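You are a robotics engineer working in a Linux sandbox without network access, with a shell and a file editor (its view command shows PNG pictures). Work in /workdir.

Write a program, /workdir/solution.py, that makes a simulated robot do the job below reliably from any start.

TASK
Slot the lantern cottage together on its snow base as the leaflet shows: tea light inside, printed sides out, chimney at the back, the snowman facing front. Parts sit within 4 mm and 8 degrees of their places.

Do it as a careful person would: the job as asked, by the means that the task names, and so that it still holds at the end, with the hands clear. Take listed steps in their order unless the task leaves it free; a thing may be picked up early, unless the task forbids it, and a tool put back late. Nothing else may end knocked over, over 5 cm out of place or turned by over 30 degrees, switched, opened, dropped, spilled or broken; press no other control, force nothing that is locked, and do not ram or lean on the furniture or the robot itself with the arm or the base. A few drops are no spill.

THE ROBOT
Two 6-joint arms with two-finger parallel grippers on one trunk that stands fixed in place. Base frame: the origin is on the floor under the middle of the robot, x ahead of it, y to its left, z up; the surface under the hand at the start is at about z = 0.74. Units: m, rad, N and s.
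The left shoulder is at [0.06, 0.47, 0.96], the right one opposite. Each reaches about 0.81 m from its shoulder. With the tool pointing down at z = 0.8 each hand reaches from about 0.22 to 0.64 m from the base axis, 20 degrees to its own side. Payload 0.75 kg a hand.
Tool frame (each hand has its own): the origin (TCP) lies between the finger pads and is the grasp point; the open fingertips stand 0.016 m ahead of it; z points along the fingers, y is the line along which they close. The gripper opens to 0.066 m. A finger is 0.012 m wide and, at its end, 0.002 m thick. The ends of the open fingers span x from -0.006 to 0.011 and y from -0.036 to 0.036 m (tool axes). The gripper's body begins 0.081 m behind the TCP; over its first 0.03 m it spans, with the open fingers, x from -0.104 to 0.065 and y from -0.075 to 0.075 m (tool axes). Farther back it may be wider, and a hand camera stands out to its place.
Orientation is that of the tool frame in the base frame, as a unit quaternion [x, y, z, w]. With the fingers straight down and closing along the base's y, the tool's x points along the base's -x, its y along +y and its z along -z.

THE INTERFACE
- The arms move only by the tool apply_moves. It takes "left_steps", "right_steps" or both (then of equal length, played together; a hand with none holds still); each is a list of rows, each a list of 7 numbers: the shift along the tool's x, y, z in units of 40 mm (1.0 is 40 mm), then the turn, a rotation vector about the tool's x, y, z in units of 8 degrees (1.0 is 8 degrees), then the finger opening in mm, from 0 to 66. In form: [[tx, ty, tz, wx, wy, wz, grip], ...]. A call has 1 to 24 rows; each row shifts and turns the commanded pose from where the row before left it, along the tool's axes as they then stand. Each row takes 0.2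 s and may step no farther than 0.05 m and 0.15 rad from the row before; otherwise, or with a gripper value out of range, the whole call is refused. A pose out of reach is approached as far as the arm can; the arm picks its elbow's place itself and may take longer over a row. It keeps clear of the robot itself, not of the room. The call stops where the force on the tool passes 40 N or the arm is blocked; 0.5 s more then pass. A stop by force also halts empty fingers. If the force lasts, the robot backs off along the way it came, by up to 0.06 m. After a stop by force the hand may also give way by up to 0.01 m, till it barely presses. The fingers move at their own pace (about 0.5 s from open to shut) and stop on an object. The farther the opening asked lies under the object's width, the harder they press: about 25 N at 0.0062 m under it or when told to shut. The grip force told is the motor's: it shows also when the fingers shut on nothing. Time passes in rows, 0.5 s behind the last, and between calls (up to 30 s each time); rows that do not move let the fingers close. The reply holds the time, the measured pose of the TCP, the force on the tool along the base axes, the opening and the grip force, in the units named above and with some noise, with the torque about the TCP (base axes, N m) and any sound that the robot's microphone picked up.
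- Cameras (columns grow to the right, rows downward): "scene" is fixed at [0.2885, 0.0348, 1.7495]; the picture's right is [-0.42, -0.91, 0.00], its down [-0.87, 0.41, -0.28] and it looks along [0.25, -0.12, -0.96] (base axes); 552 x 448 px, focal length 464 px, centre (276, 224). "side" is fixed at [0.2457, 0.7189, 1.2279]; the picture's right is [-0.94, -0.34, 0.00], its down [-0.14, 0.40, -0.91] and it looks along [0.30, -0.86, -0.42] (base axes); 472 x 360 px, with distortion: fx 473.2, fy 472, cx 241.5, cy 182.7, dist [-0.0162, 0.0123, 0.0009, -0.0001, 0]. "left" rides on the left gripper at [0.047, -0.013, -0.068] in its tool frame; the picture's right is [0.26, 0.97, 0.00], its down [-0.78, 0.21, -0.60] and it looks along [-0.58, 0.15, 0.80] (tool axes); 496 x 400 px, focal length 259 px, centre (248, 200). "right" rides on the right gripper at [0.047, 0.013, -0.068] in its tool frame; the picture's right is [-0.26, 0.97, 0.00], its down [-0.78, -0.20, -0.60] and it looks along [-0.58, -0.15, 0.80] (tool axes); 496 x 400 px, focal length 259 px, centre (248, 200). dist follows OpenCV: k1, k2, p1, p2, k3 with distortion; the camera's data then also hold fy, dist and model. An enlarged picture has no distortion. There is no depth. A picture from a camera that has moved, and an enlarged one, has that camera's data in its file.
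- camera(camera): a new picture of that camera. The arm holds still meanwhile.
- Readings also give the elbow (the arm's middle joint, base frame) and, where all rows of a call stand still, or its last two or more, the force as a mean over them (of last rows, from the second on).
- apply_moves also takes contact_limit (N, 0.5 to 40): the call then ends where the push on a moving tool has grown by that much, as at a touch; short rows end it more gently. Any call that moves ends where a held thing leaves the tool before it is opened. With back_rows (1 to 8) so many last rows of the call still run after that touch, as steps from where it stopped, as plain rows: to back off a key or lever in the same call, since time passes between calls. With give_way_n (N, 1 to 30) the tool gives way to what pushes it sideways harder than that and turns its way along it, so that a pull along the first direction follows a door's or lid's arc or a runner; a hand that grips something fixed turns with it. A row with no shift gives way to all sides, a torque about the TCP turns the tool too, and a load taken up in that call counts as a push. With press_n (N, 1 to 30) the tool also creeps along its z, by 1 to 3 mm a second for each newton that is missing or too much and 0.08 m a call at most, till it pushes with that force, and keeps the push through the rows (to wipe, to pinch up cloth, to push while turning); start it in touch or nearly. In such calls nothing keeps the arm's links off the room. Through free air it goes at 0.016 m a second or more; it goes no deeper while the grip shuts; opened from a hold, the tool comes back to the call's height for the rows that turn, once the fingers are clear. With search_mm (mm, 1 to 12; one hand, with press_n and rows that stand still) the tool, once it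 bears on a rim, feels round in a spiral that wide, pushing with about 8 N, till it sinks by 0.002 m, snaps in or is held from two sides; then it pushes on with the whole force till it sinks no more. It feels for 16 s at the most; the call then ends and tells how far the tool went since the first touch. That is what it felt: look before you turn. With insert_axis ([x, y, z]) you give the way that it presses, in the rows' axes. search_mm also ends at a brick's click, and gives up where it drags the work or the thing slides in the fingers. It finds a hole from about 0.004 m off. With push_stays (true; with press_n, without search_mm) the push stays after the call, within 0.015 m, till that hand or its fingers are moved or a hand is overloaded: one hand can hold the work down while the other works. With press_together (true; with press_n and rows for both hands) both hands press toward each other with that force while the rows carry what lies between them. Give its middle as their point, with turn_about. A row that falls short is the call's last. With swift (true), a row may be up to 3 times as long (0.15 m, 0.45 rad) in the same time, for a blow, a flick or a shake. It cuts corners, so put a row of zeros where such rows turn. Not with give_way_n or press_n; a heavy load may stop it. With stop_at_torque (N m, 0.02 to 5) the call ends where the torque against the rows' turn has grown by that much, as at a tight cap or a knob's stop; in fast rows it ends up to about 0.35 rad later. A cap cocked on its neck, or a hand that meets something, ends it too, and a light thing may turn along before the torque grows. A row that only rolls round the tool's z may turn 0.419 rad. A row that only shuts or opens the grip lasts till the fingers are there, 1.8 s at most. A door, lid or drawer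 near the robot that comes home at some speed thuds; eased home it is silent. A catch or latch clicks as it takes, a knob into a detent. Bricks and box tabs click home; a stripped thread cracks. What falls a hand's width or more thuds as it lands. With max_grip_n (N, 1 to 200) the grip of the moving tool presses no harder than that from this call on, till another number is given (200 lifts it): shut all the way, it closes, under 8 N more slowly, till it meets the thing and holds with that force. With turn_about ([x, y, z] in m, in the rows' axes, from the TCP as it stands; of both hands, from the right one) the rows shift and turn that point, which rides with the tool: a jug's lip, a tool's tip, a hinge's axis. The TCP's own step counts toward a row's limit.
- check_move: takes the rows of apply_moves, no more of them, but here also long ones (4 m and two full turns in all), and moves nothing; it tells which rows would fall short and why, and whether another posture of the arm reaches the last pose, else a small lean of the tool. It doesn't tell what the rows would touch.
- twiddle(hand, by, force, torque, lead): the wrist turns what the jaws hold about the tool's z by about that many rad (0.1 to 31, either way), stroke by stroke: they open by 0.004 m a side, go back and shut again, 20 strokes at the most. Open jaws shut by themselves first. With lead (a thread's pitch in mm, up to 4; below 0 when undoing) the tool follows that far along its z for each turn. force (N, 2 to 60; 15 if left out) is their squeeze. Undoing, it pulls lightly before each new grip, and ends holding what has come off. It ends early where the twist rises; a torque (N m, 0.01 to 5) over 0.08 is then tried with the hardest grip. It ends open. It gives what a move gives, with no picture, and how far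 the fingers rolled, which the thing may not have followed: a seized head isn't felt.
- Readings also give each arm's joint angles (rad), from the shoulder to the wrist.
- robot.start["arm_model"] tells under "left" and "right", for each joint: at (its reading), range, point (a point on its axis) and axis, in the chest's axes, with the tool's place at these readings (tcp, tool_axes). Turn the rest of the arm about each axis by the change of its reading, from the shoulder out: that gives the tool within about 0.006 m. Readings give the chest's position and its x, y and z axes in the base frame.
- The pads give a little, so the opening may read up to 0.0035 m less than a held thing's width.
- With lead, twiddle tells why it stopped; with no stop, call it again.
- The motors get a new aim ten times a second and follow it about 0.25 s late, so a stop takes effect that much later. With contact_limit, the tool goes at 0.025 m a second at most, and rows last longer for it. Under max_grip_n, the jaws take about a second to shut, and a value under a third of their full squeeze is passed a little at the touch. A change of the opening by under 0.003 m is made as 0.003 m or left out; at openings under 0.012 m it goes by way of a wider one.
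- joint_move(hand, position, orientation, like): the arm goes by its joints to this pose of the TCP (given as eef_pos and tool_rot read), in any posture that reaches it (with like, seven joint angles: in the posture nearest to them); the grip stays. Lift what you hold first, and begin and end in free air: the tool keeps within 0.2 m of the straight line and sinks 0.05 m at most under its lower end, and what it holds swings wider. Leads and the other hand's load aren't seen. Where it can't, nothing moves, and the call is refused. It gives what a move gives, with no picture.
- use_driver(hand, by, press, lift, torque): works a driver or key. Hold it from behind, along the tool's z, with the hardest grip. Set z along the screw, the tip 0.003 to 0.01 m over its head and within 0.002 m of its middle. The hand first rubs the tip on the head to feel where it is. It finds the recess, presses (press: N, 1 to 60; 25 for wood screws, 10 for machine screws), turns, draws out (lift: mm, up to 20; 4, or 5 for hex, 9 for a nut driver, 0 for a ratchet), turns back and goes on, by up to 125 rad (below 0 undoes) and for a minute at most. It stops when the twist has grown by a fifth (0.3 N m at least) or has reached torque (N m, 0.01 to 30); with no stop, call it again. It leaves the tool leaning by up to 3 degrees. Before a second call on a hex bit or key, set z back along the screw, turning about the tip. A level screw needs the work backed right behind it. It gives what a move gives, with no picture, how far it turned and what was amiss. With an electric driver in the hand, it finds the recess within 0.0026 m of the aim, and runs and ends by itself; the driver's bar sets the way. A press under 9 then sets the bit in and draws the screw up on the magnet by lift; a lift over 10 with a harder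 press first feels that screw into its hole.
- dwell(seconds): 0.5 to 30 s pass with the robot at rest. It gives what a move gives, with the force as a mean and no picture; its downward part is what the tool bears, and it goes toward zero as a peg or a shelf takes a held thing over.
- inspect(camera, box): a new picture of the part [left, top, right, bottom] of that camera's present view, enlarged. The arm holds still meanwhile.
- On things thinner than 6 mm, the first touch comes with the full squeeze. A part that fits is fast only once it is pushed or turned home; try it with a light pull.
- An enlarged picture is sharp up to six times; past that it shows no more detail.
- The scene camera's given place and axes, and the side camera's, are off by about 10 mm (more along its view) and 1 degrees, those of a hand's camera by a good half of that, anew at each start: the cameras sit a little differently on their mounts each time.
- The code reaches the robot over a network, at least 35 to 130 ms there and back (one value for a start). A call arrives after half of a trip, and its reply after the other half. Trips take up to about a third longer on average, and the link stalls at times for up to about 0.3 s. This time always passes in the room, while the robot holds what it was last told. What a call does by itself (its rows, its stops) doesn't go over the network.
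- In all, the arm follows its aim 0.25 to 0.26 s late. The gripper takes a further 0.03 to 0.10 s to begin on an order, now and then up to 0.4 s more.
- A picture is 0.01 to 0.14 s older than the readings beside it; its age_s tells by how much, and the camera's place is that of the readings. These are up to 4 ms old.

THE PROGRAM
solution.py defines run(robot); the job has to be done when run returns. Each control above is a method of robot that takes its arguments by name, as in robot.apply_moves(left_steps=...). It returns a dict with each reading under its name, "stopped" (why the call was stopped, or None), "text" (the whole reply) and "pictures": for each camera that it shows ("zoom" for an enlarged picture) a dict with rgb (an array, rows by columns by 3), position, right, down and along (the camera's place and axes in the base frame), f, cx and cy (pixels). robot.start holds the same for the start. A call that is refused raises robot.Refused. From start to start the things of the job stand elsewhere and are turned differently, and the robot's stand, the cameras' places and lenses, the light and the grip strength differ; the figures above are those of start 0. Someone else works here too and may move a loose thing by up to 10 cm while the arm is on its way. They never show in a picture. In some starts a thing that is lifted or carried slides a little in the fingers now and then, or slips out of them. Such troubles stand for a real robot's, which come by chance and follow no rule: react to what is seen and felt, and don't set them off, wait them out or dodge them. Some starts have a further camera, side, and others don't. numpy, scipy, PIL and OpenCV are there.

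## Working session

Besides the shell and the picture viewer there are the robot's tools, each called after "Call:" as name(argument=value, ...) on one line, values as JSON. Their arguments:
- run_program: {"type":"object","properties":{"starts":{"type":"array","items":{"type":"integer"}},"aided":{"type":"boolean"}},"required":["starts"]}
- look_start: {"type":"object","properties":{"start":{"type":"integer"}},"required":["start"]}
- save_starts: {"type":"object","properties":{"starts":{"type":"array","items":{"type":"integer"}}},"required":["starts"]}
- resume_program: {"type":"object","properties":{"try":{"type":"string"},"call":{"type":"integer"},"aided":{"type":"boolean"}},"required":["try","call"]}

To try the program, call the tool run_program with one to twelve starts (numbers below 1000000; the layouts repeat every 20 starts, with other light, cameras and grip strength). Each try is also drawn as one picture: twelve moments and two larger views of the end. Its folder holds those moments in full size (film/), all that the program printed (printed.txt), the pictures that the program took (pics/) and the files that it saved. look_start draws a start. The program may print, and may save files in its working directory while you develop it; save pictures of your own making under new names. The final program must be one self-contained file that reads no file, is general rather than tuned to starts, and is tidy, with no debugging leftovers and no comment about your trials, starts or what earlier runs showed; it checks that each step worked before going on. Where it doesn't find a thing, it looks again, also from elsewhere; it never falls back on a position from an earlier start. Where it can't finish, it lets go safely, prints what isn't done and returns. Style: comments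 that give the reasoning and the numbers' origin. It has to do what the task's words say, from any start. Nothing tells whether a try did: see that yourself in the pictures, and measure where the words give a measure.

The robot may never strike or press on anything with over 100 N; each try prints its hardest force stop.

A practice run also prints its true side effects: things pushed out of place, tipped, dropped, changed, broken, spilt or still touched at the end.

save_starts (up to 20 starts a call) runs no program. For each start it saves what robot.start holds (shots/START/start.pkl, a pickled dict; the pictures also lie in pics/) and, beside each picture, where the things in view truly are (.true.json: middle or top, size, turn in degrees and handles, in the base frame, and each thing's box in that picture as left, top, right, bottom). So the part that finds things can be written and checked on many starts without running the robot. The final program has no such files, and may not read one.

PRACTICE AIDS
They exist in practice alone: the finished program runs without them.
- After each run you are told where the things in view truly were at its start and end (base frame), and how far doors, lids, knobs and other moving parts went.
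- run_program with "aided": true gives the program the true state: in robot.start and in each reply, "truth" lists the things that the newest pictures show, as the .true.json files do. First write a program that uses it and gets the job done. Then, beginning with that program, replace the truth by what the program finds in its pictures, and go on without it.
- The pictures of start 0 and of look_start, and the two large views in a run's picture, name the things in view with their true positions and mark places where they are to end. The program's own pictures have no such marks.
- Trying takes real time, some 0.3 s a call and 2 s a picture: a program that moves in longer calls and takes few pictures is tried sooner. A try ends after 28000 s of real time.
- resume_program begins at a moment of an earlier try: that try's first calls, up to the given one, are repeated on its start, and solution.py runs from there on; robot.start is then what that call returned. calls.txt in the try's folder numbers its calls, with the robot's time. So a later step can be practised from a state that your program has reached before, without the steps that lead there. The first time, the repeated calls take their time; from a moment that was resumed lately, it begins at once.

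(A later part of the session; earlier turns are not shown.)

Call:
run_program(starts=[1004,1005,1006,1008,1009,1012,1014,1015,1000,1001,1002,1003])

```text
start 1004: the program ran to its end; ended at 802 s after 457 calls; force stops 0; side effects: none; picture: runs/036_start1004/film.png
truly, at the start (base frame, m): back gable middle [0.55, 0.245, 0.807], turned -90.0 degrees; door gable middle [0.55, 0.14, 0.807], turned -90.0 degrees; side wall middle [0.47, 0.245, 0.788], turned -90.0 degrees; side wall middle [0.47, 0.15, 0.788], turned -90.0 degrees; tall fir foot middle [0.55, -0.225, 0.786], turned -90.0 degrees; tall fir top middle [0.55, -0.32, 0.801], turned -90.0 degrees; short fir foot middle [0.47, -0.225, 0.78], turned -90.0 degrees; short fir top middle [0.47, -0.32, 0.791], turned -90.0 degrees; picket fence middle [0.38, -0.23, 0.774], turned -90.0 degrees; snowman middle [0.38, -0.32, 0.783], turned -90.0 degrees; battery tea light middle [0.365, 0.125, 0.767], turned 90.0 degrees; snowy roof middle [0.322, 0.227, 0.775], turned -30.0 degrees; chimney middle [0.345, -0.11, 0.768], turned -90.0 degrees; snow base middle [0.47, -0.04, 0.759], turned -90.0 degrees; blue project board middle [0.45, -0.04, 0.751], turned -90.0 degrees; leaflet middle [0.729, 0.04, 0.873], turned -86.0 degrees
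truly, at the end (base frame, m): back gable middle [0.516, -0.043, 0.809], turned 91.0 degrees; door gable middle [0.45, -0.044, 0.809], turned -89.0 degrees; side wall middle [0.484, -0.006, 0.791], turned -179.0 degrees; side wall middle [0.485, -0.081, 0.791], turned 1.0 degrees; tall fir foot middle [0.484, 0.044, 0.788], turned -89.0 degrees; tall fir top middle [0.484, 0.044, 0.812], turned 1.0 degrees; short fir foot middle [0.465, -0.193, 0.764], turned 116.0 degrees; short fir top middle [0.449, -0.203, 0.761], turned -52.0 degrees; picket fence middle [0.373, -0.235, 0.774], turned -89.0 degrees; snowman middle [0.374, -0.324, 0.783], turned -89.0 degrees; battery tea light middle [0.486, -0.045, 0.781], turned 111.0 degrees; snowy roof middle [0.48, -0.044, 0.849], turned -89.0 degrees; chimney middle [0.503, -0.043, 0.885], turned -89.0 degrees; folded red t-shirt middle [0.445, 0.655, 0.771], turned -89.0 degrees; folded red t-shirt middle [0.455, 0.66, 0.75], turned -91.0 degrees
snowman: the board isn't seen where it should be
the board isn't seen where it should be
snowman: the board isn't seen where it should be
the board isn't seen where it should be
snowman: the board isn't seen where it should be
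the board isn't seen where it should be
snowman: the board isn't seen where it should be
the board isn't seen where it should be
snowman: the board isn't seen where it should be
the board isn't seen where it should be
snowman: the move was stopped: stopped in row 1 (right hand): the held thing left the tool; the commanded pose is now the measured one
snowman: the board isn't seen where it should be
Giving up: the board isn't seen where it should be
snowman: the board isn't seen where it should be
the board isn't seen where it should be
snowman: the board isn't seen where it should be
While winding up: the board isn't seen where it should be
Not in place: snowman, fence.

start 1005: the program ran to its end; ended at 789 s after 467 calls; force stops 0; side effects: none; picture: runs/036_start1005/film.png
truly, at the start (base frame, m): back gable middle [0.55, 0.245, 0.807], turned -90.0 degrees; door gable middle [0.55, 0.14, 0.807], turned -90.0 degrees; side wall middle [0.47, 0.245, 0.788], turned -90.0 degrees; side wall middle [0.47, 0.15, 0.788], turned -90.0 degrees; tall fir foot middle [0.55, -0.225, 0.786], turned -90.0 degrees; tall fir top middle [0.55, -0.32, 0.801], turned -90.0 degrees; short fir foot middle [0.47, -0.225, 0.78], turned -90.0 degrees; short fir top middle [0.47, -0.32, 0.791], turned -90.0 degrees; picket fence middle [0.38, -0.23, 0.774], turned -90.0 degrees; snowman middle [0.38, -0.32, 0.783], turned -90.0 degrees; battery tea light middle [0.365, 0.125, 0.767], turned 90.0 degrees; snowy roof middle [0.361, 0.226, 0.78], turned -112.0 degrees; chimney middle [0.345, -0.11, 0.768], turned -90.0 degrees; snow base middle [0.47, -0.04, 0.759], turned -90.0 degrees; blue project board middle [0.45, -0.04, 0.751], turned -90.0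 degrees
truly, at the end (base frame, m): back gable middle [0.516, -0.043, 0.809], turned 89.0 degrees; door gable middle [0.454, -0.042, 0.809], turned -91.0 degrees; side wall middle [0.486, -0.003, 0.79], turned 179.0 degrees; side wall middle [0.485, -0.083, 0.79], turned -1.0 degrees; tall fir foot middle [0.487, 0.045, 0.788], turned -91.0 degrees; tall fir top middle [0.486, 0.045, 0.813], turned -1.0 degrees; short fir foot middle [0.473, -0.13, 0.782], turned -91.0 degrees; short fir top middle [0.473, -0.13, 0.802], turned 1.0 degrees; picket fence middle [0.406, 0.019, 0.776], turned -91.0 degrees; snowman middle [0.407, -0.096, 0.785], turned -90.0 degrees; battery tea light middle [0.486, -0.044, 0.781], turned 160.0 degrees; snowy roof middle [0.485, -0.043, 0.849], turned -90.0 degrees; chimney middle [0.508, -0.043, 0.885], turned 0.0 degrees
tall fir top: the tall fir top isn't where it was
The cottage is built.

start 1006: the program ran to its end; ended at 783 s after 444 calls; force stops 0; side effects: none; picture: runs/036_start1006/film.png
truly, at the start (base frame, m): back gable middle [0.55, 0.245, 0.807], turned -90.0 degrees; door gable middle [0.55, 0.14, 0.807], turned -90.0 degrees; side wall middle [0.47, 0.245, 0.788], turned -90.0 degrees; side wall middle [0.47, 0.15, 0.788], turned -90.0 degrees; tall fir foot middle [0.55, -0.225, 0.786], turned -90.0 degrees; tall fir top middle [0.55, -0.32, 0.801], turned -90.0 degrees; short fir foot middle [0.47, -0.225, 0.78], turned -90.0 degrees; short fir top middle [0.47, -0.32, 0.791], turned -90.0 degrees; picket fence middle [0.38, -0.23, 0.774], turned -90.0 degrees; snowman middle [0.38, -0.32, 0.783], turned -90.0 degrees; battery tea light middle [0.365, 0.125, 0.767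], turned 90.0 degrees; snowy roof middle [0.4, 0.237, 0.78], turned -105.0 degrees; chimney middle [0.345, -0.11, 0.768], turned -90.0 degrees; snow base middle [0.47, -0.04, 0.759], turned -90.0 degrees; blue project board middle [0.45, -0.04, 0.751], turned -90.0 degrees; leaflet middle [0.729, 0.059, 0.873], turned -89.0 degrees
truly, at the end (base frame, m): back gable middle [0.511, -0.04, 0.809], turned 90.0 degrees; door gable middle [0.448, -0.041, 0.809], turned -90.0 degrees; side wall middle [0.48, 0.0, 0.79], turned -180.0 degrees; side wall middle [0.48, -0.081, 0.79], turned 0.0 degrees; tall fir foot middle [0.479, 0.047, 0.788], turned -90.0 degrees; tall fir top middle [0.479, 0.047, 0.813], turned 0.0 degrees; short fir foot middle [0.47, -0.128, 0.782], turned -90.0 degrees; short fir top middle [0.469, -0.129, 0.802], turned 0.0 degrees; picket fence middle [0.4, 0.019, 0.776], turned -90.0 degrees; snowman middle [0.403, -0.096, 0.785], turned -90.0 degrees; battery tea light middle [0.48, -0.041, 0.781], turned 135.0 degrees; snowy roof middle [0.479, -0.041, 0.849], turned -89.0 degrees; chimney middle [0.503, -0.041, 0.885], turned 1.0 degrees; folded red t-shirt middle [0.445, 0.655, 0.771], turned -89.0 degrees; folded red t-shirt middle [0.455, 0.659, 0.75], turned -91.0 degrees
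The cottage is built.

start 1008: the program ran to its end; ended at 757 s after 444 calls; force stops 0; side effects: none; picture: runs/036_start1008/film.png
truly, at the start (base frame, m): back gable middle [0.55, 0.245, 0.807], turned -90.0 degrees; door gable middle [0.55, 0.14, 0.807], turned -90.0 degrees; side wall middle [0.47, 0.245, 0.788], turned -90.0 degrees; side wall middle [0.47, 0.15, 0.788], turned -90.0 degrees; tall fir foot middle [0.55, -0.225, 0.786], turned -90.0 degrees; tall fir top middle [0.55, -0.32, 0.801], turned -90.0 degrees; short fir foot middle [0.47, -0.225, 0.78], turned -90.0 degrees; short fir top middle [0.47, -0.32, 0.791], turned -90.0 degrees; picket fence middle [0.38, -0.23, 0.774], turned -90.0 degrees; snowman middle [0.38, -0.32, 0.783], turned -90.0 degrees; battery tea light middle [0.383, 0.122, 0.767], turned -103.0 degrees; snowy roof middle [0.37, 0.23, 0.78], turned -90.0 degrees; chimney middle [0.345, -0.11, 0.768], turned -90.0 degrees; snow base middle [0.47, -0.04, 0.759], turned -90.0 degrees; blue project board middle [0.45, -0.04, 0.751], turned -90.0 degrees; leaflet middle [0.704, 0.024, 0.873], turned -90.0 degrees
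truly, at the end (base frame, m): back gable middle [0.515, -0.039, 0.809], turned 91.0 degrees; door gable middle [0.452, -0.04, 0.809], turned -89.0 degrees; side wall middle [0.483, 0.001, 0.79], turned -179.0 degrees; side wall middle [0.484, -0.08, 0.79], turned 1.0 degrees; tall fir foot middle [0.482, 0.049, 0.788], turned -89.0 degrees; tall fir top middle [0.482, 0.049, 0.812], turned 0.0 degrees; short fir foot middle [0.475, -0.128, 0.782], turned -89.0 degrees; short fir top middle [0.475, -0.128, 0.802], turned 1.0 degrees; picket fence middle [0.403, 0.02, 0.776], turned -89.0 degrees; snowman middle [0.407, -0.096, 0.785], turned -89.0 degrees; battery tea light middle [0.484, -0.04, 0.781], turned -56.0 degrees; snowy roof middle [0.484, -0.039, 0.849], turned -89.0 degrees; chimney middle [0.508, -0.039, 0.885], turned -89.0 degrees
The cottage is built.

start 1009: the program ran to its end; ended at 895 s after 583 calls; force stops 0; side effects: none; picture: runs/036_start1009/film.png
truly, at the start (base frame, m): back gable middle [0.55, 0.245, 0.807], turned -90.0 degrees; door gable middle [0.55, 0.14, 0.807], turned -90.0 degrees; side wall middle [0.47, 0.245, 0.788], turned -90.0 degrees; side wall middle [0.47, 0.15, 0.788], turned -90.0 degrees; tall fir foot middle [0.55, -0.225, 0.786], turned -90.0 degrees; tall fir top middle [0.55, -0.32, 0.801], turned -90.0 degrees; short fir foot middle [0.47, -0.225, 0.78], turned -90.0 degrees; short fir top middle [0.47, -0.32, 0.791], turned -90.0 degrees; picket fence middle [0.38, -0.23, 0.774], turned -90.0 degrees; snowman middle [0.38, -0.32, 0.783], turned -90.0 degrees; battery tea light middle [0.392, 0.129, 0.767], turned 154.0 degrees; snowy roof middle [0.37, 0.23, 0.78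], turned -90.0 degrees; chimney middle [0.343, -0.137, 0.764], turned 144.0 degrees; snow base middle [0.47, -0.04, 0.759], turned -90.0 degrees; blue project board middle [0.45, -0.04, 0.751], turned -90.0 degrees; leaflet middle [0.724, -0.03, 0.873], turned -89.0 degrees
truly, at the end (base frame, m): back gable middle [0.511, -0.042, 0.809], turned 90.0 degrees; door gable middle [0.447, -0.042, 0.809], turned -90.0 degrees; side wall middle [0.479, -0.002, 0.79], turned 180.0 degrees; side wall middle [0.479, -0.083, 0.79], turned 0.0 degrees; tall fir foot middle [0.479, 0.046, 0.788], turned -90.0 degrees; tall fir top middle [0.48, 0.046, 0.812], turned 0.0 degrees; short fir foot middle [0.469, -0.13, 0.782], turned -90.0 degrees; short fir top middle [0.469, -0.13, 0.802], turned 0.0 degrees; picket fence middle [0.399, 0.018, 0.776], turned -90.0 degrees; snowman middle [0.402, -0.097, 0.785], turned -90.0 degrees; battery tea light middle [0.479, -0.043, 0.781], turned 167.0 degrees; snowy roof middle [0.48, -0.042, 0.849], turned -91.0 degrees; chimney middle [0.504, -0.043, 0.885], turned -91.0 degrees
right wall: the right wall doesn't go in
right wall: the right wall doesn't go in
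The cottage is built.

start 1012: the program ran to its end; ended at 703 s after 393 calls; force stops 0; side effects: none; picture: runs/036_start1012/film.png
truly, at the start (base frame, m): back gable middle [0.55, 0.245, 0.807], turned -90.0 degrees; door gable middle [0.55, 0.14, 0.807], turned -90.0 degrees; side wall middle [0.47, 0.245, 0.788], turned -90.0 degrees; side wall middle [0.47, 0.15, 0.788], turned -90.0 degrees; tall fir foot middle [0.55, -0.225, 0.786], turned -90.0 degrees; tall fir top middle [0.55, -0.32, 0.801], turned -90.0 degrees; short fir foot middle [0.47, -0.225, 0.78], turned -90.0 degrees; short fir top middle [0.47, -0.32, 0.791], turned -90.0 degrees; picket fence middle [0.38, -0.23, 0.774], turned -90.0 degrees; snowman middle [0.38, -0.32, 0.783], turned -90.0 degrees; battery tea light middle [0.365, 0.125, 0.767], turned 90.0 degrees; snowy roof middle [0.325, 0.234, 0.775], turned -156.0 degrees; chimney middle [0.345, -0.11, 0.768], turned -90.0 degrees; snow base middle [0.47, -0.04, 0.759], turned -90.0 degrees; blue project board middle [0.45, -0.04, 0.751], turned -90.0 degrees; leaflet middle [0.733, -0.029, 0.873], turned -94.0 degrees
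truly, at the end (base frame, m): back gable middle [0.515, -0.043, 0.809], turned 91.0 degrees; door gable middle [0.452, -0.044, 0.809], turned -89.0 degrees; side wall middle [0.483, -0.003, 0.79], turned -179.0 degrees; side wall middle [0.484, -0.084, 0.79], turned 1.0 degrees; tall fir foot middle [0.482, 0.044, 0.788], turned -89.0 degrees; tall fir top middle [0.482, 0.044, 0.812], turned 1.0 degrees; short fir foot middle [0.475, -0.132, 0.782], turned -89.0 degrees; short fir top middle [0.475, -0.132, 0.802], turned 1.0 degrees; picket fence middle [0.403, 0.015, 0.776], turned -89.0 degrees; snowman middle [0.408, -0.1, 0.785], turned -89.0 degrees; battery tea light middle [0.485, -0.044, 0.781], turned 166.0 degrees; snowy roof middle [0.483, -0.044, 0.849], turned -89.0 degrees; chimney middle [0.508, -0.043, 0.885], turned -89.0 degrees; folded red t-shirt middle [0.445, 0.655, 0.771], turned -89.0 degrees; folded red t-shirt middle [0.455, 0.659, 0.75], turned -91.0 degrees
The cottage is built.

start 1014: the program ran to its end; ended at 742 s after 412 calls; force stops 0; side effects: none; picture: runs/036_start1014/film.png
truly, at the start (base frame, m): back gable middle [0.55, 0.195, 0.807], turned -90.0 degrees; door gable middle [0.55, 0.09, 0.807], turned -90.0 degrees; side wall middle [0.47, 0.195, 0.788], turned -90.0 degrees; side wall middle [0.47, 0.1, 0.788], turned -90.0 degrees; tall fir foot middle [0.55, -0.275, 0.786], turned -90.0 degrees; tall fir top middle [0.55, -0.37, 0.801], turned -90.0 degrees; short fir foot middle [0.47, -0.275, 0.78], turned -90.0 degrees; short fir top middle [0.47, -0.37, 0.791], turned -90.0 degrees; picket fence middle [0.38, -0.28, 0.774], turned -90.0 degrees; snowman middle [0.38,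 -0.37, 0.783], turned -90.0 degrees; battery tea light middle [0.373, 0.086, 0.767], turned -86.0 degrees; snowy roof middle [0.316, 0.187, 0.775], turned 160.0 degrees; chimney middle [0.345, -0.16, 0.768], turned -90.0 degrees; snow base middle [0.47, -0.09, 0.759], turned -90.0 degrees; blue project board middle [0.45, -0.09, 0.751], turned -90.0 degrees; leaflet middle [0.736, -0.096, 0.873], turned -91.0 degrees
truly, at the end (base frame, m): back gable middle [0.512, -0.089, 0.809], turned 90.0 degrees; door gable middle [0.449, -0.089, 0.809], turned -90.0 degrees; side wall middle [0.481, -0.049, 0.79], turned -180.0 degrees; side wall middle [0.481, -0.13, 0.79], turned 0.0 degrees; tall fir foot middle [0.48, -0.002, 0.788], turned -90.0 degrees; tall fir top middle [0.48, -0.002, 0.812], turned 0.0 degrees; short fir foot middle [0.47, -0.178, 0.782], turned -90.0 degrees; short fir top middle [0.47, -0.178, 0.802], turned -1.0 degrees; picket fence middle [0.401, -0.029, 0.776], turned -90.0 degrees; snowman middle [0.404, -0.144, 0.785], turned -90.0 degrees; battery tea light middle [0.481, -0.09, 0.781], turned -71.0 degrees; snowy roof middle [0.479, -0.089, 0.849], turned -90.0 degrees; chimney middle [0.503, -0.089, 0.885], turned -90.0 degrees; folded red t-shirt middle [0.445, 0.605, 0.771], turned -89.0 degrees; folded red t-shirt middle [0.455, 0.609, 0.75], turned -91.0 degrees; blue project board middle [0.435, -0.089, 0.751], turned -90.0 degrees
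The cottage is built.

start 1015: the program ran to its end; ended at 733 s after 405 calls; force stops 0; side effects: none; picture: runs/036_start1015/film.png
truly, at the start (base frame, m): back gable middle [0.6, 0.195, 0.807], turned -90.0 degrees; door gable middle [0.6, 0.09, 0.807], turned -90.0 degrees; side wall middle [0.52, 0.195, 0.788], turned -90.0 degrees; side wall middle [0.52, 0.1, 0.788], turned -90.0 degrees; tall fir foot middle [0.6, -0.275, 0.786], turned -90.0 degrees; tall fir top middle [0.6, -0.37, 0.801], turned -90.0 degrees; short fir foot middle [0.52, -0.275, 0.78], turned -90.0 degrees; short fir top middle [0.52, -0.37, 0.791], turned -90.0 degrees; picket fence middle [0.43, -0.28, 0.774], turned -90.0 degrees; snowman middle [0.43, -0.37, 0.783], turned -90.0 degrees; battery tea light middle [0.415, 0.075, 0.767], turned 90.0 degrees; snowy roof middle [0.382, 0.186, 0.775], turned -172.0 degrees; chimney middle [0.395, -0.16, 0.768], turned -90.0 degrees; snow base middle [0.52, -0.09, 0.759], turned -90.0 degrees; blue project board middle [0.5, -0.09, 0.751], turned -90.0 degrees
truly, at the end (base frame, m): back gable middle [0.562, -0.091, 0.809], turned 90.0 degrees; door gable middle [0.499, -0.091, 0.809], turned -90.0 degrees; side wall middle [0.531, -0.051, 0.79], turned 180.0 degrees; side wall middle [0.53, -0.132, 0.79], turned 0.0 degrees; tall fir foot middle [0.531, -0.003, 0.788], turned -90.0 degrees; tall fir top middle [0.531, -0.004, 0.812], turned -1.0 degrees; short fir foot middle [0.52, -0.179, 0.782], turned -90.0 degrees; short fir top middle [0.52, -0.179, 0.802], turned 0.0 degrees; picket fence middle [0.451, -0.03, 0.776], turned -90.0 degrees; snowman middle [0.453, -0.146, 0.785], turned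 -90.0 degrees; battery tea light middle [0.531, -0.092, 0.781], turned 137.0 degrees; snowy roof middle [0.53, -0.091, 0.849], turned -90.0 degrees; chimney middle [0.553, -0.091, 0.885], turned -90.0 degrees; folded red t-shirt middle [0.495, 0.605, 0.771], turned -89.0 degrees; folded red t-shirt middle [0.505, 0.609, 0.75], turned -91.0 degrees
The cottage is built.

start 1000: the program ran to its end; ended at 785 s after 429 calls; force stops 0; side effects: none; picture: runs/036_start1000/film.png
truly, at the start (base frame, m): back gable middle [0.65, 0.245, 0.807], turned -90.0 degrees; door gable middle [0.65, 0.14, 0.807], turned -90.0 degrees; side wall middle [0.57, 0.245, 0.788], turned -90.0 degrees; side wall middle [0.57, 0.15, 0.788], turned -90.0 degrees; tall fir foot middle [0.65, -0.225, 0.786], turned -90.0 degrees; tall fir top middle [0.65, -0.32, 0.801], turned -90.0 degrees; short fir foot middle [0.57, -0.225, 0.78], turned -90.0 degrees; short fir top middle [0.57, -0.32, 0.791], turned -90.0 degrees; picket fence middle [0.48, -0.23, 0.774], turned -90.0 degrees; snowman middle [0.48, -0.32, 0.783], turned -90.0 degrees; battery tea light middle [0.45, 0.127, 0.767], turned 114.0 degrees; snowy roof middle [0.441, 0.217, 0.775], turned 172.0 degrees; chimney middle [0.445, -0.11, 0.768], turned -90.0 degrees; blue project board middle [0.55, -0.04, 0.751], turned -90.0 degrees; snow base middle [0.57, -0.04, 0.759], turned -90.0 degrees
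truly, at the end (base frame, m): back gable middle [0.612, -0.048, 0.809], turned 91.0 degrees; door gable middle [0.549, -0.049, 0.809], turned -89.0 degrees; side wall middle [0.58, -0.008, 0.79], turned -179.0 degrees; side wall middle [0.581, -0.089, 0.79], turned 1.0 degrees; tall fir foot middle [0.579, 0.04, 0.788], turned -89.0 degrees; tall fir top middle [0.579, 0.04, 0.812], turned -179.0 degrees; short fir foot middle [0.573, -0.136, 0.782], turned -89.0 degrees; short fir top middle [0.573, -0.137, 0.802], turned 1.0 degrees; picket fence middle [0.499, 0.009, 0.776], turned -89.0 degrees; snowman middle [0.505, -0.105, 0.785], turned -89.0 degrees; battery tea light middle [0.581, -0.049, 0.781], turned 101.0 degrees; snowy roof middle [0.581, -0.049, 0.849], turned -89.0 degrees; chimney middle [0.605, -0.048, 0.885], turned -89.0 degrees
The cottage is built.

start 1001: the program ran to its end; ended at 672 s after 389 calls; force stops 0; side effects: none; picture: runs/036_start1001/film.png
truly, at the start (base frame, m): back gable middle [0.5, 0.245, 0.807], turned -90.0 degrees; door gable middle [0.5, 0.14, 0.807], turned -90.0 degrees; side wall middle [0.42, 0.245, 0.788], turned -90.0 degrees; side wall middle [0.42, 0.15, 0.788], turned -90.0 degrees; tall fir foot middle [0.5, -0.225, 0.786], turned -90.0 degrees; tall fir top middle [0.5, -0.32, 0.801], turned -90.0 degrees; short fir foot middle [0.42, -0.225, 0.78], turned -90.0 degrees; short fir top middle [0.42, -0.32, 0.791], turned -90.0 degrees; picket fence middle [0.33, -0.23, 0.774], turned -90.0 degrees; snowman middle [0.33, -0.32, 0.783], turned -90.0 degrees; battery tea light middle [0.302, 0.137, 0.767], turned -130.0 degrees; snowy roof middle [0.32, 0.23, 0.78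], turned -90.0 degrees; chimney middle [0.317, -0.126, 0.764], turned 28.0 degrees; snow base middle [0.42, -0.04, 0.759], turned -90.0 degrees; blue project board middle [0.4, -0.04, 0.751], turned -90.0 degrees; leaflet middle [0.697, -0.025, 0.873], turned -84.0 degrees
truly, at the end (base frame, m): back gable middle [0.465, -0.042, 0.809], turned 90.0 degrees; door gable middle [0.401, -0.041, 0.809], turned -90.0 degrees; side wall middle [0.433, -0.002, 0.79], turned 180.0 degrees; side wall middle [0.433, -0.083, 0.79], turned 0.0 degrees; tall fir foot middle [0.433, 0.046, 0.788], turned -90.0 degrees; tall fir top middle [0.433, 0.046, 0.812], turned 0.0 degrees; short fir foot middle [0.422, -0.13, 0.782], turned -90.0 degrees; short fir top middle [0.422, -0.13, 0.802], turned -1.0 degrees; picket fence middle [0.353, 0.019, 0.776], turned -90.0 degrees; snowman middle [0.355, -0.097, 0.785], turned -90.0 degrees; battery tea light middle [0.432, -0.042, 0.781], turned -85.0 degrees; snowy roof middle [0.431, -0.042, 0.849], turned -91.0 degrees; chimney middle [0.455, -0.042, 0.885], turned 89.0 degrees; folded red t-shirt middle [0.395, 0.655, 0.771], turned -89.0 degrees; folded red t-shirt middle [0.405, 0.659, 0.75], turned -91.0 degrees
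The cottage is built.

start 1002: the program ran to its end; ended at 480 s after 239 calls; force stops 0; side effects: none; picture: runs/036_start1002/film.png
truly, at the start (base frame, m): back gable middle [0.55, 0.195, 0.807], turned -90.0 degrees; door gable middle [0.55, 0.09, 0.807], turned -90.0 degrees; side wall middle [0.47, 0.195, 0.788], turned -90.0 degrees; side wall middle [0.47, 0.1, 0.788], turned -90.0 degrees; tall fir foot middle [0.55, -0.275, 0.786], turned -90.0 degrees; tall fir top middle [0.55, -0.37, 0.801], turned -90.0 degrees; short fir foot middle [0.47, -0.275, 0.78], turned -90.0 degrees; short fir top middle [0.47, -0.37, 0.791], turned -90.0 degrees; picket fence middle [0.38, -0.28, 0.774], turned -90.0 degrees; snowman middle [0.38, -0.37, 0.783], turned -90.0 degrees; battery tea light middle [0.365, 0.075, 0.767], turned 90.0 degrees; snowy roof middle [0.37, 0.18, 0.78], turned -90.0 degrees; chimney middle [0.29, -0.15, 0.754], turned 92.0 degrees; snow base middle [0.47, -0.09, 0.759], turned -90.0 degrees; blue project board middle [0.45, -0.09, 0.751], turned -90.0 degrees; leaflet middle [0.73, -0.04, 0.873], turned -95.0 degrees
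truly, at the end (base frame, m): back gable middle [0.513, -0.087, 0.809], turned 89.0 degrees; door gable middle [0.45, -0.087, 0.809], turned -91.0 degrees; side wall middle [0.482, -0.047, 0.79], turned 179.0 degrees; side wall middle [0.481, -0.127, 0.79], turned 0.0 degrees; tall fir foot middle [0.535, -0.272, 0.786], turned -91.0 degrees; tall fir top middle [0.534, -0.367, 0.801], turned -91.0 degrees; short fir foot middle [0.455, -0.271, 0.78], turned -91.0 degrees; short fir top middle [0.454, -0.366, 0.791], turned -91.0 degrees; picket fence middle [0.364, -0.275, 0.774], turned -91.0 degrees; snowman middle [0.363, -0.365, 0.783], turned -91.0 degrees; battery tea light middle [0.482, -0.087, 0.781], turned 104.0 degrees; snowy roof middle [0.482, -0.087, 0.849], turned -90.0 degrees; chimney middle [0.501, 0.031, 0.772], turned 7.0 degrees; blue project board middle [0.437, -0.086, 0.751], turned -91.0 degrees; snow base middle [0.457, -0.087, 0.759], turned -91.0 degrees
chimney: the roof has left its place
chimney: no hand can put the chimney on the board
chimney: no hand can put the chimney on the board
the chimney doesn't get to its place
chimney: no hand can put the chimney on the board
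chimney: no hand can put the chimney on the board
the chimney doesn't get to its place
chimney: no hand can put the chimney on the board
chimney: no hand can put the chimney on the board
the chimney doesn't get to its place
chimney: no hand can put the chimney on the board
chimney: no hand can put the chimney on the board
Giving up: the chimney doesn't get to its place
chimney: no hand can put the chimney on the board
chimney: no hand can put the chimney on the board
While winding up: the chimney doesn't get to its place
Not in place: roof, chimney, tall fir foot, short fir foot, tall fir top, short fir top, snowman, fence.

start 1003: the program ran to its end; ended at 750 s after 434 calls; force stops 0; side effects: none; picture: runs/036_start1003/film.png
truly, at the start (base frame, m): back gable middle [0.6, 0.245, 0.807], turned -90.0 degrees; door gable middle [0.6, 0.14, 0.807], turned -90.0 degrees; side wall middle [0.52, 0.245, 0.788], turned -90.0 degrees; side wall middle [0.52, 0.15, 0.788], turned -90.0 degrees; tall fir foot middle [0.6, -0.225, 0.786], turned -90.0 degrees; tall fir top middle [0.6, -0.32, 0.801], turned -90.0 degrees; short fir foot middle [0.52, -0.225, 0.78], turned -90.0 degrees; short fir top middle [0.52, -0.32, 0.791], turned -90.0 degrees; picket fence middle [0.43, -0.23, 0.774], turned -90.0 degrees; snowman middle [0.43, -0.32, 0.783], turned -90.0 degrees; battery tea light middle [0.413, 0.14, 0.767], turned -139.0 degrees; snowy roof middle [0.349, 0.234, 0.778], turned 99.0 degrees; chimney middle [0.395, -0.11, 0.768], turned -90.0 degrees; blue project board middle [0.5, -0.04, 0.751], turned -90.0 degrees; snow base middle [0.52, -0.04, 0.759], turned -90.0 degrees
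truly, at the end (base frame, m): back gable middle [0.561, -0.038, 0.809], turned 90.0 degrees; door gable middle [0.498, -0.039, 0.809], turned -89.0 degrees; side wall middle [0.529, 0.002, 0.79], turned -179.0 degrees; side wall middle [0.53, -0.079, 0.79], turned 1.0 degrees; tall fir foot middle [0.529, 0.049, 0.788], turned -90.0 degrees; tall fir top middle [0.528, 0.049, 0.812], turned 0.0 degrees; short fir foot middle [0.52, -0.127, 0.782], turned -90.0 degrees; short fir top middle [0.52, -0.126, 0.802], turned 0.0 degrees; picket fence middle [0.45, 0.021, 0.776], turned -90.0 degrees; snowman middle [0.453, -0.094, 0.785], turned -90.0 degrees; battery tea light middle [0.53, -0.038, 0.781], turned -98.0 degrees; snowy roof middle [0.529, -0.039, 0.849], turned -90.0 degrees; chimney middle [0.553, -0.038, 0.885], turned 180.0 degrees; folded red t-shirt middle [0.495, 0.656, 0.771], turned -89.0 degrees; folded red t-shirt middle [0.505, 0.66, 0.75], turned -91.0 degrees
The cottage is built.
```

View /workdir/runs/036_start1004/film.png

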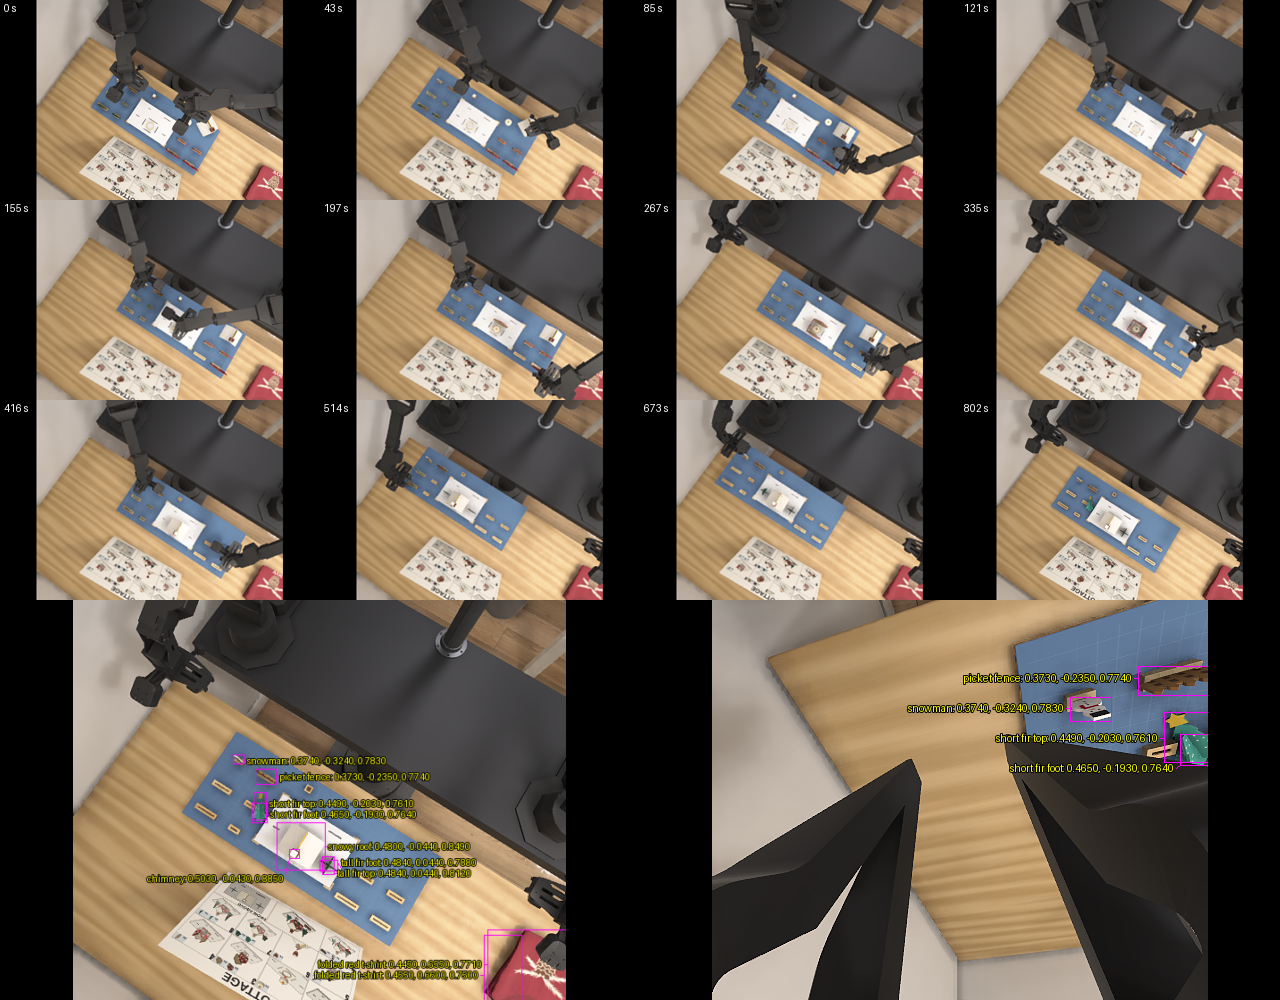

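```bash
cd /workdir; ls runs/036_start1004 ; ls runs/036_start1004/pics | head -5; ls runs/036_start1004/pics | wc -l; sed -n 335,460p runs/036_start1004/calls.txt | cut -c1-130
```

```text
calls.txt
film
film.png
pics
printed.txt
solution.py
000_left.json
000_left.png
000_right.json
000_right.png
000_scene.json
332
335 578.0 s camera
336 578.3 s inspect
337 580.2 s apply_moves
338 581.6 s apply_moves
339 582.8 s apply_moves
340 584.0 s apply_moves
341 584.0 s camera
342 584.2 s inspect
343 586.2 s apply_moves
344 587.6 s apply_moves
345 588.9 s apply_moves
346 590.1 s apply_moves
347 591.3 s apply_moves
348 592.4 s apply_moves
349 594.0 s apply_moves
350 594.9 s apply_moves
351 596.1 s apply_moves
352 598.0 s apply_moves
353 598.1 s camera
354 604.2 s apply_moves
355 604.2 s camera
356 607.9 s apply_moves
357 609.1 s apply_moves
358 611.3 s apply_moves
359 611.3 s camera
360 611.9 s camera
361 613.1 s camera
362 615.5 s apply_moves
363 617.4 s apply_moves
364 617.5 s camera
365 619.4 s camera
366 621.7 s camera
367 625.9 s apply_moves
368 626.0 s camera
369 627.8 s camera
370 629.6 s camera
371 631.9 s apply_moves
372 633.9 s apply_moves
373 633.9 s camera
374 635.5 s camera
375 637.4 s camera
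376 639.6 s camera
377 641.0 s camera
378 642.3 s camera
379 644.9 s apply_moves
380 646.9 s apply_moves
381 646.9 s camera
382 649.3 s camera
383 651.4 s camera
384 656.8 s apply_moves
385 656.9 s camera
386 659.1 s camera
387 661.0 s camera
388 664.2 s apply_moves
389 666.1 s apply_moves
390 666.2 s camera
391 668.4 s camera
392 670.5 s camera
393 672.8 s camera
394 675.6 s camera
395 677.6 s camera
396 680.3 s apply_moves
397 682.3 s apply_moves
398 682.4 s camera
399 684.9 s camera
400 687.5 s camera
401 690.4 s apply_moves
402 690.4 s camera
403 693.6 s apply_moves
404 698.0 s apply_moves
405 698.0 s camera
406 702.9 s apply_moves
407 703.0 s camera
408 707.7 s apply_moves
409 707.8 s camera
410 711.4 s apply_moves
411 712.7 s apply_moves
412 714.1 s apply_moves
413 715.2 s apply_moves
414 717.2 s apply_moves
415 717.2 s camera
416 717.8 s camera
417 718.9 s camera
418 721.0 s apply_moves
419 723.0 s apply_moves
420 723.0 s camera
421 724.8 s camera
422 726.2 s camera
423 730.0 s apply_moves
424 730.1 s camera
425 731.4 s camera
426 733.1 s camera
427 735.9 s apply_moves
428 737.9 s apply_moves
429 737.9 s camera
430 740.7 s camera
431 742.9 s camera
432 745.0 s camera
433 747.0 s camera
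434 748.9 s camera
435 752.1 s apply_moves
436 754.0 s apply_moves
437 754.1 s camera
438 755.8 s camera
439 757.3 s camera
440 764.8 s apply_moves
441 768.2 s apply_moves
442 768.2 s camera
443 774.1 s apply_moves
444 774.1 s camera
445 777.3 s apply_moves
446 779.2 s apply_moves
447 780.6 s apply_moves
448 782.6 s apply_moves
449 784.6 s apply_moves
450 786.6 s apply_moves
451 787.6 s apply_moves
452 789.2 s apply_moves
453 791.8 s apply_moves
454 791.8 s camera
455 792.8 s camera
456 797.3 s apply_moves
457 801.7 s apply_moves
```

```bash
cd /workdir && ls runs/036_start1004/pics | grep png | tail -70 | tr '\n' ' '; cat > dev/mont.py <<'E'
import sys,glob,cv2,numpy as np
run=sys.argv[1]; ids=eval(sys.argv[2]); nc=int(sys.argv[3]); sc=float(sys.argv[4]) if len(sys.argv)>4 else 1
ims=[]
for i in ids:
    for f in sorted(glob.glob(f'/workdir/runs/{run}/pics/{i:03d}_*.png')):
        im=cv2.resize(cv2.imread(f),(int(496*sc),int(400*sc)),interpolation=cv2.INTER_AREA if sc<1 else cv2.INTER_CUBIC); cv2.putText(im,f.split('/')[-1][:-4],(3,14),0,.5,(0,255,255),1); ims.append(im)
while len(ims)%nc: ims.append(ims[0]*0)
cv2.imwrite('/tmp/a.png',np.vstack([np.hstack(ims[i:i+nc]) for i in range(0,len(ims),nc)]))
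E
```

```text
340_zoom.png 350_right.png 351_zoom.png 363_right.png 365_right.png 370_right.png 372_right.png 373_right.png 375_right.png 376_zoom.png 381_right.png 382_zoom.png 393_right.png 396_right.png 400_right.png 401_right.png 402_right.png 405_right.png 406_right.png 407_right.png 409_right.png 410_right.png 411_right.png 414_right.png 415_right.png 416_right.png 418_right.png 419_right.png 420_right.png 423_right.png 424_right.png 425_right.png 427_right.png 428_right.png 429_right.png 432_right.png 433_right.png 434_right.png 435_right.png 437_right.png 438_right.png 441_right.png 442_right.png 443_right.png 445_right.png 448_right.png 450_right.png 452_right.png 459_right.png 460_right.png 461_right.png 464_right.png 465_right.png 466_right.png 468_right.png 469_right.png 470_right.png 473_right.png 474_right.png 475_right.png 476_right.png 477_right.png 478_right.png 482_right.png 483_right.png 484_right.png 487_right.png 489_left.png 500_left.png 501_right.png 
```

```bash
cd /workdir && python3 dev/mont.py 036_start1004 "[393,396,400,401,405,409,414,418,448,450,452,459]" 3 0.85
```

```text
(no output)
```

View /tmp/a.png

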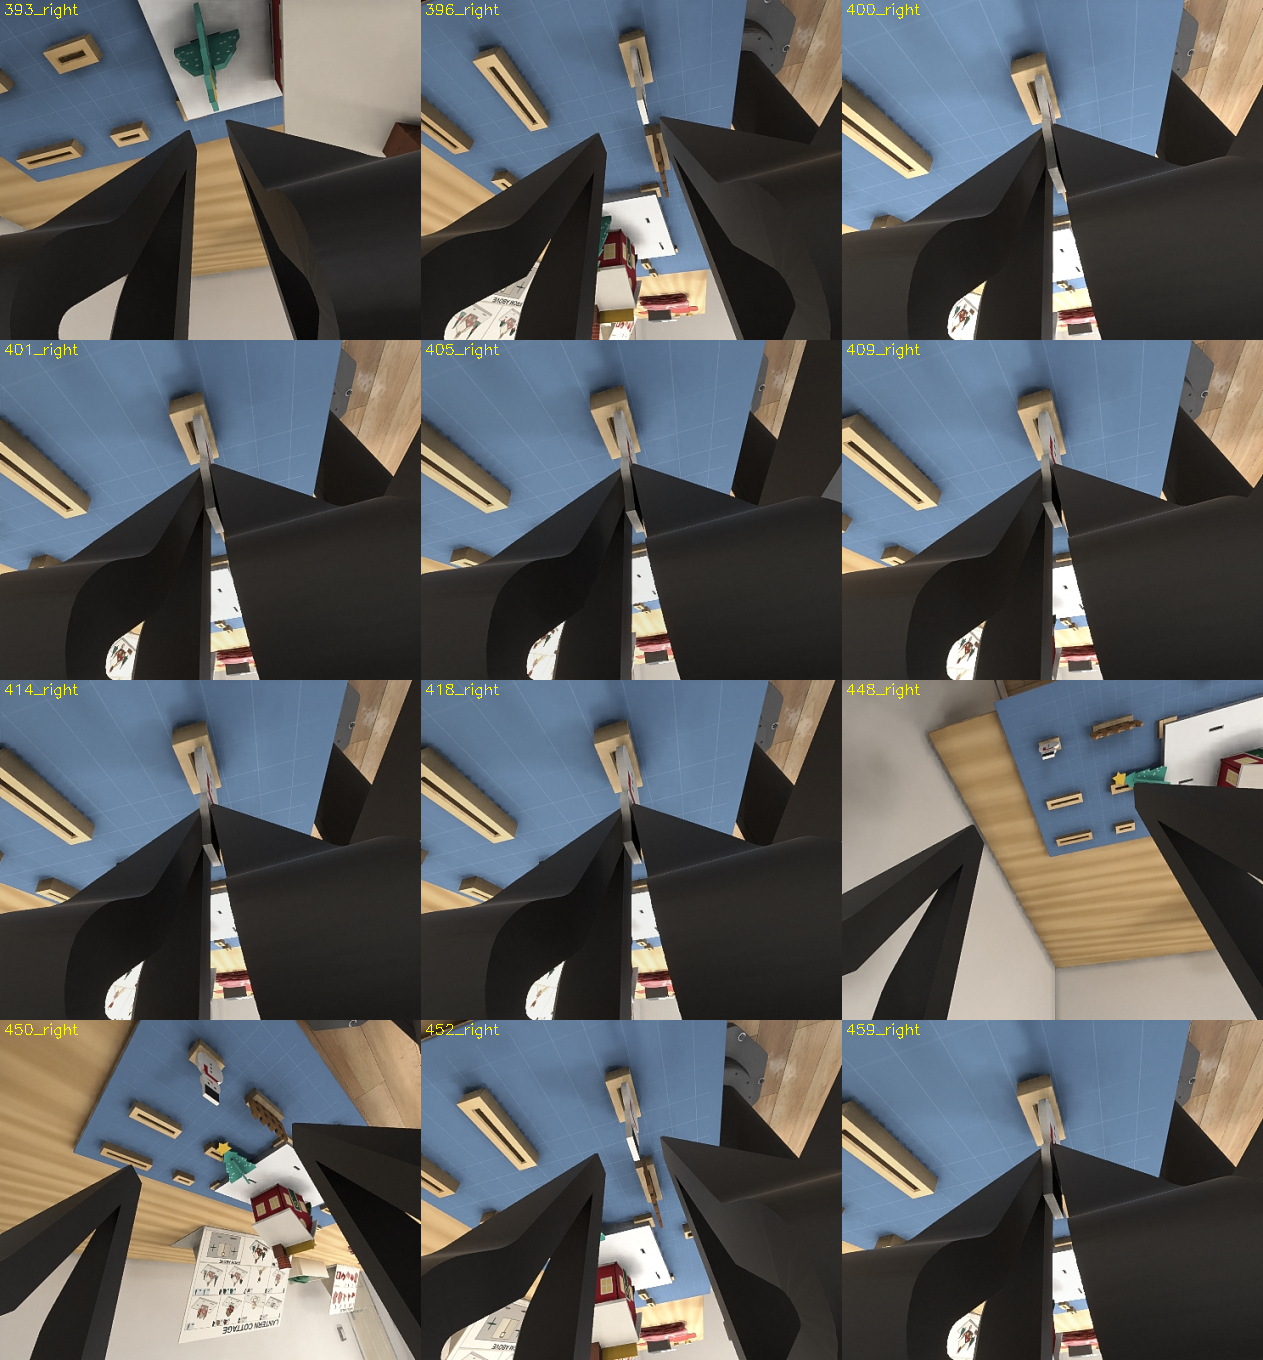

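```bash
cd /workdir && ls runs/036_start1002/pics | grep png | tail -48 | tr '\n' ' '; echo; ls runs/036_start1009/pics | grep png | sed -n 28,110p | tr '\n' ' '
```

```text
116_left.png 120_left.png 124_left.png 126_left.png 127_zoom.png 138_left.png 141_left.png 145_left.png 149_left.png 151_left.png 152_zoom.png 161_left.png 163_left.png 169_left.png 171_left.png 173_left.png 174_zoom.png 185_left.png 187_left.png 195_left.png 197_left.png 205_left.png 207_left.png 208_zoom.png 210_left.png 215_left.png 217_left.png 219_left.png 227_left.png 230_left.png 237_left.png 241_left.png 242_left.png 243_left.png 244_left.png 246_left.png 247_left.png 248_left.png 249_left.png 250_left.png 251_left.png 252_left.png 254_left.png 255_left.png 258_left.png 260_right.png 271_left.png 272_right.png 
089_left.png 093_left.png 097_left.png 101_left.png 103_left.png 104_zoom.png 113_left.png 116_left.png 120_left.png 124_left.png 126_left.png 128_zoom.png 140_left.png 141_zoom.png 148_left.png 149_zoom.png 160_left.png 161_zoom.png 163_left.png 164_zoom.png 174_left.png 175_zoom.png 177_left.png 178_zoom.png 180_left.png 181_zoom.png 191_left.png 192_zoom.png 194_left.png 195_zoom.png 203_left.png 204_zoom.png 212_left.png 213_zoom.png 222_left.png 223_left.png 225_left.png 227_left.png 228_zoom.png 242_left.png 243_zoom.png 249_left.png 250_zoom.png 257_left.png 258_zoom.png 265_left.png 266_zoom.png 271_left.png 272_zoom.png 282_left.png 283_zoom.png 291_left.png 292_zoom.png 299_left.png 300_left.png 302_left.png 304_left.png 305_zoom.png 315_left.png 316_zoom.png 324_left.png 326_left.png 331_left.png 333_left.png 335_left.png 336_zoom.png 344_left.png 347_left.png 354_left.png 356_left.png 364_left.png 366_left.png 367_zoom.png 369_left.png 373_left.png 375_left.png 378_left.png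 385_left.png 394_left.png 406_left.png 408_left.png 412_left.png 415_left.png 
```

```bash
cd /workdir && python3 dev/mont.py 036_start1002 "[195,197,205,208,210,215,217,219,227,230,237,241]" 3 0.85
```

```text
(no output)
```

View /tmp/a.png

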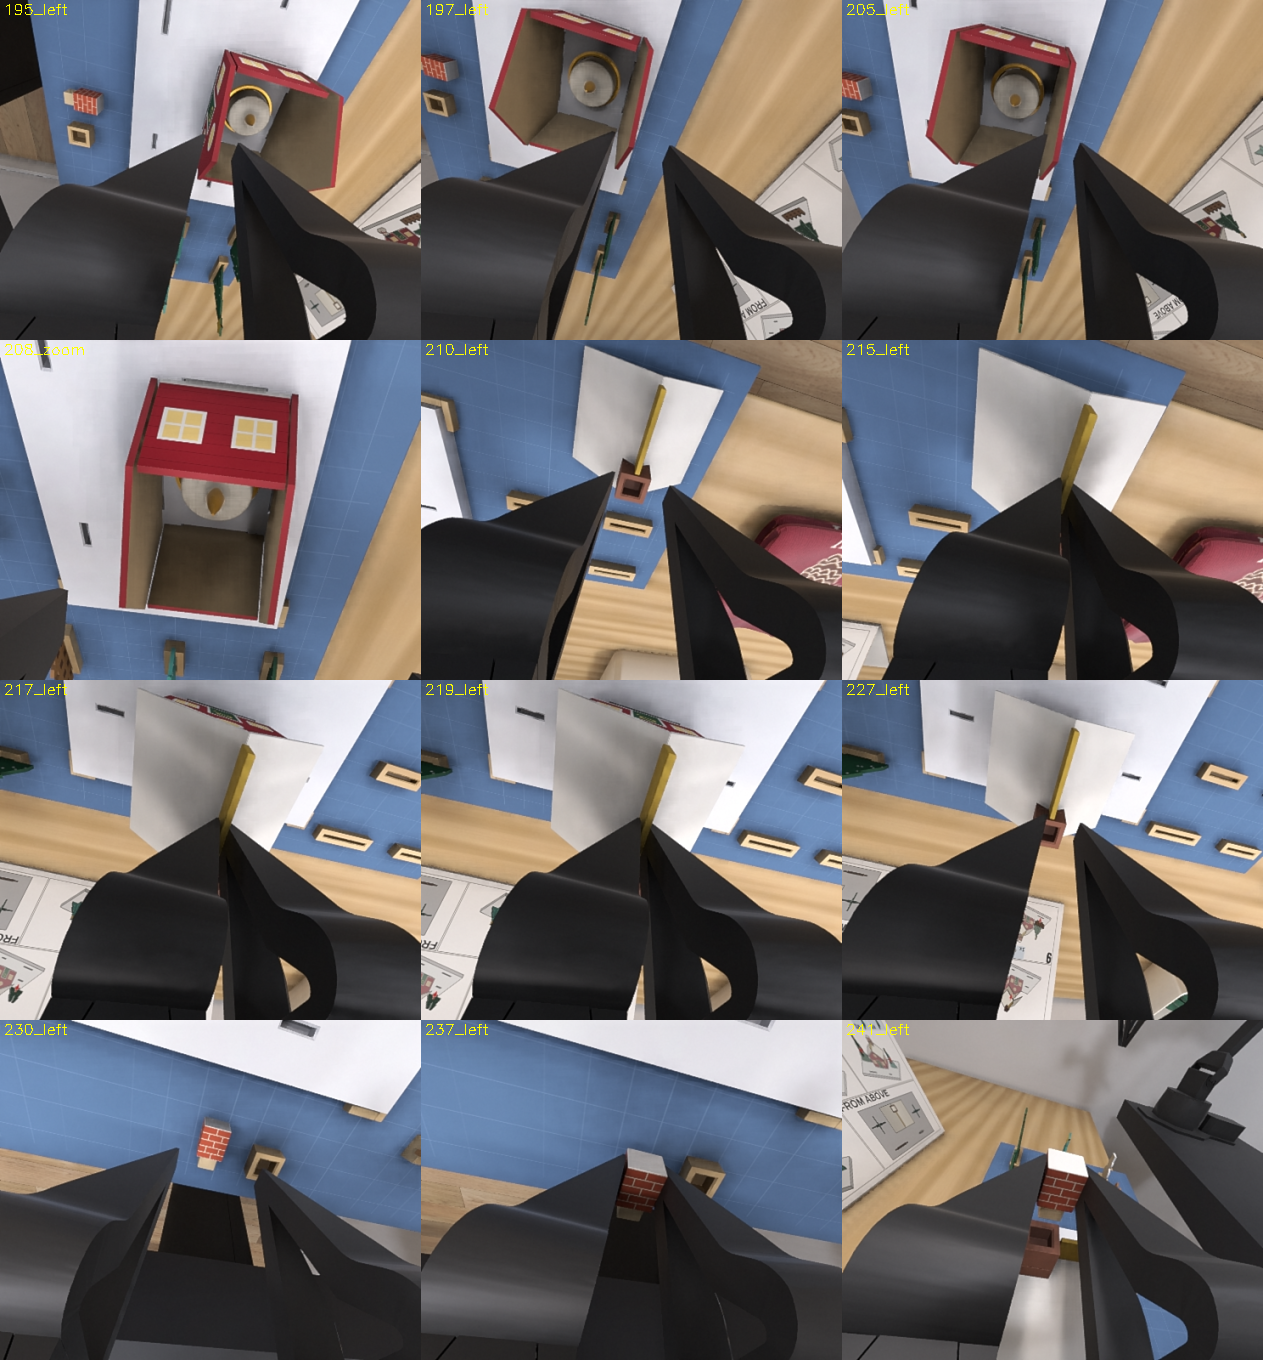

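```bash
cd /workdir && sed -n 200,240p runs/036_start1002/calls.txt | tr '\n' ';'; python3 dev/mont.py 036_start1002 "[242,246,249,252,254,255]" 3 0.85; cp /tmp/a.png /tmp/b.png; python3 dev/mont.py 036_start1009 "[124,126,128,141,149,161,175,192,213,228,243,305]" 3 0.85
```

```text
200 379.9 s apply_moves;201 381.3 s apply_moves;202 382.6 s apply_moves;203 383.8 s apply_moves;204 385.8 s apply_moves;205 385.9 s camera;206 392.4 s apply_moves;207 396.9 s apply_moves;208 401.3 s apply_moves;209 401.4 s camera;210 402.2 s camera;211 403.4 s camera;212 406.3 s camera;213 409.9 s camera;214 413.1 s camera;215 416.3 s camera;216 419.8 s camera;217 423.8 s camera;218 427.1 s camera;219 430.6 s camera;220 433.7 s camera;221 436.7 s camera;222 444.5 s apply_moves;223 448.5 s apply_moves;224 448.5 s camera;225 453.2 s apply_moves;226 453.3 s camera;227 455.9 s apply_moves;228 457.7 s apply_moves;229 459.1 s apply_moves;230 461.1 s apply_moves;231 463.1 s apply_moves;232 465.1 s apply_moves;233 466.1 s apply_moves;234 467.9 s apply_moves;235 470.5 s apply_moves;236 470.6 s camera;237 471.1 s camera;238 475.9 s apply_moves;239 480.1 s apply_moves;
```

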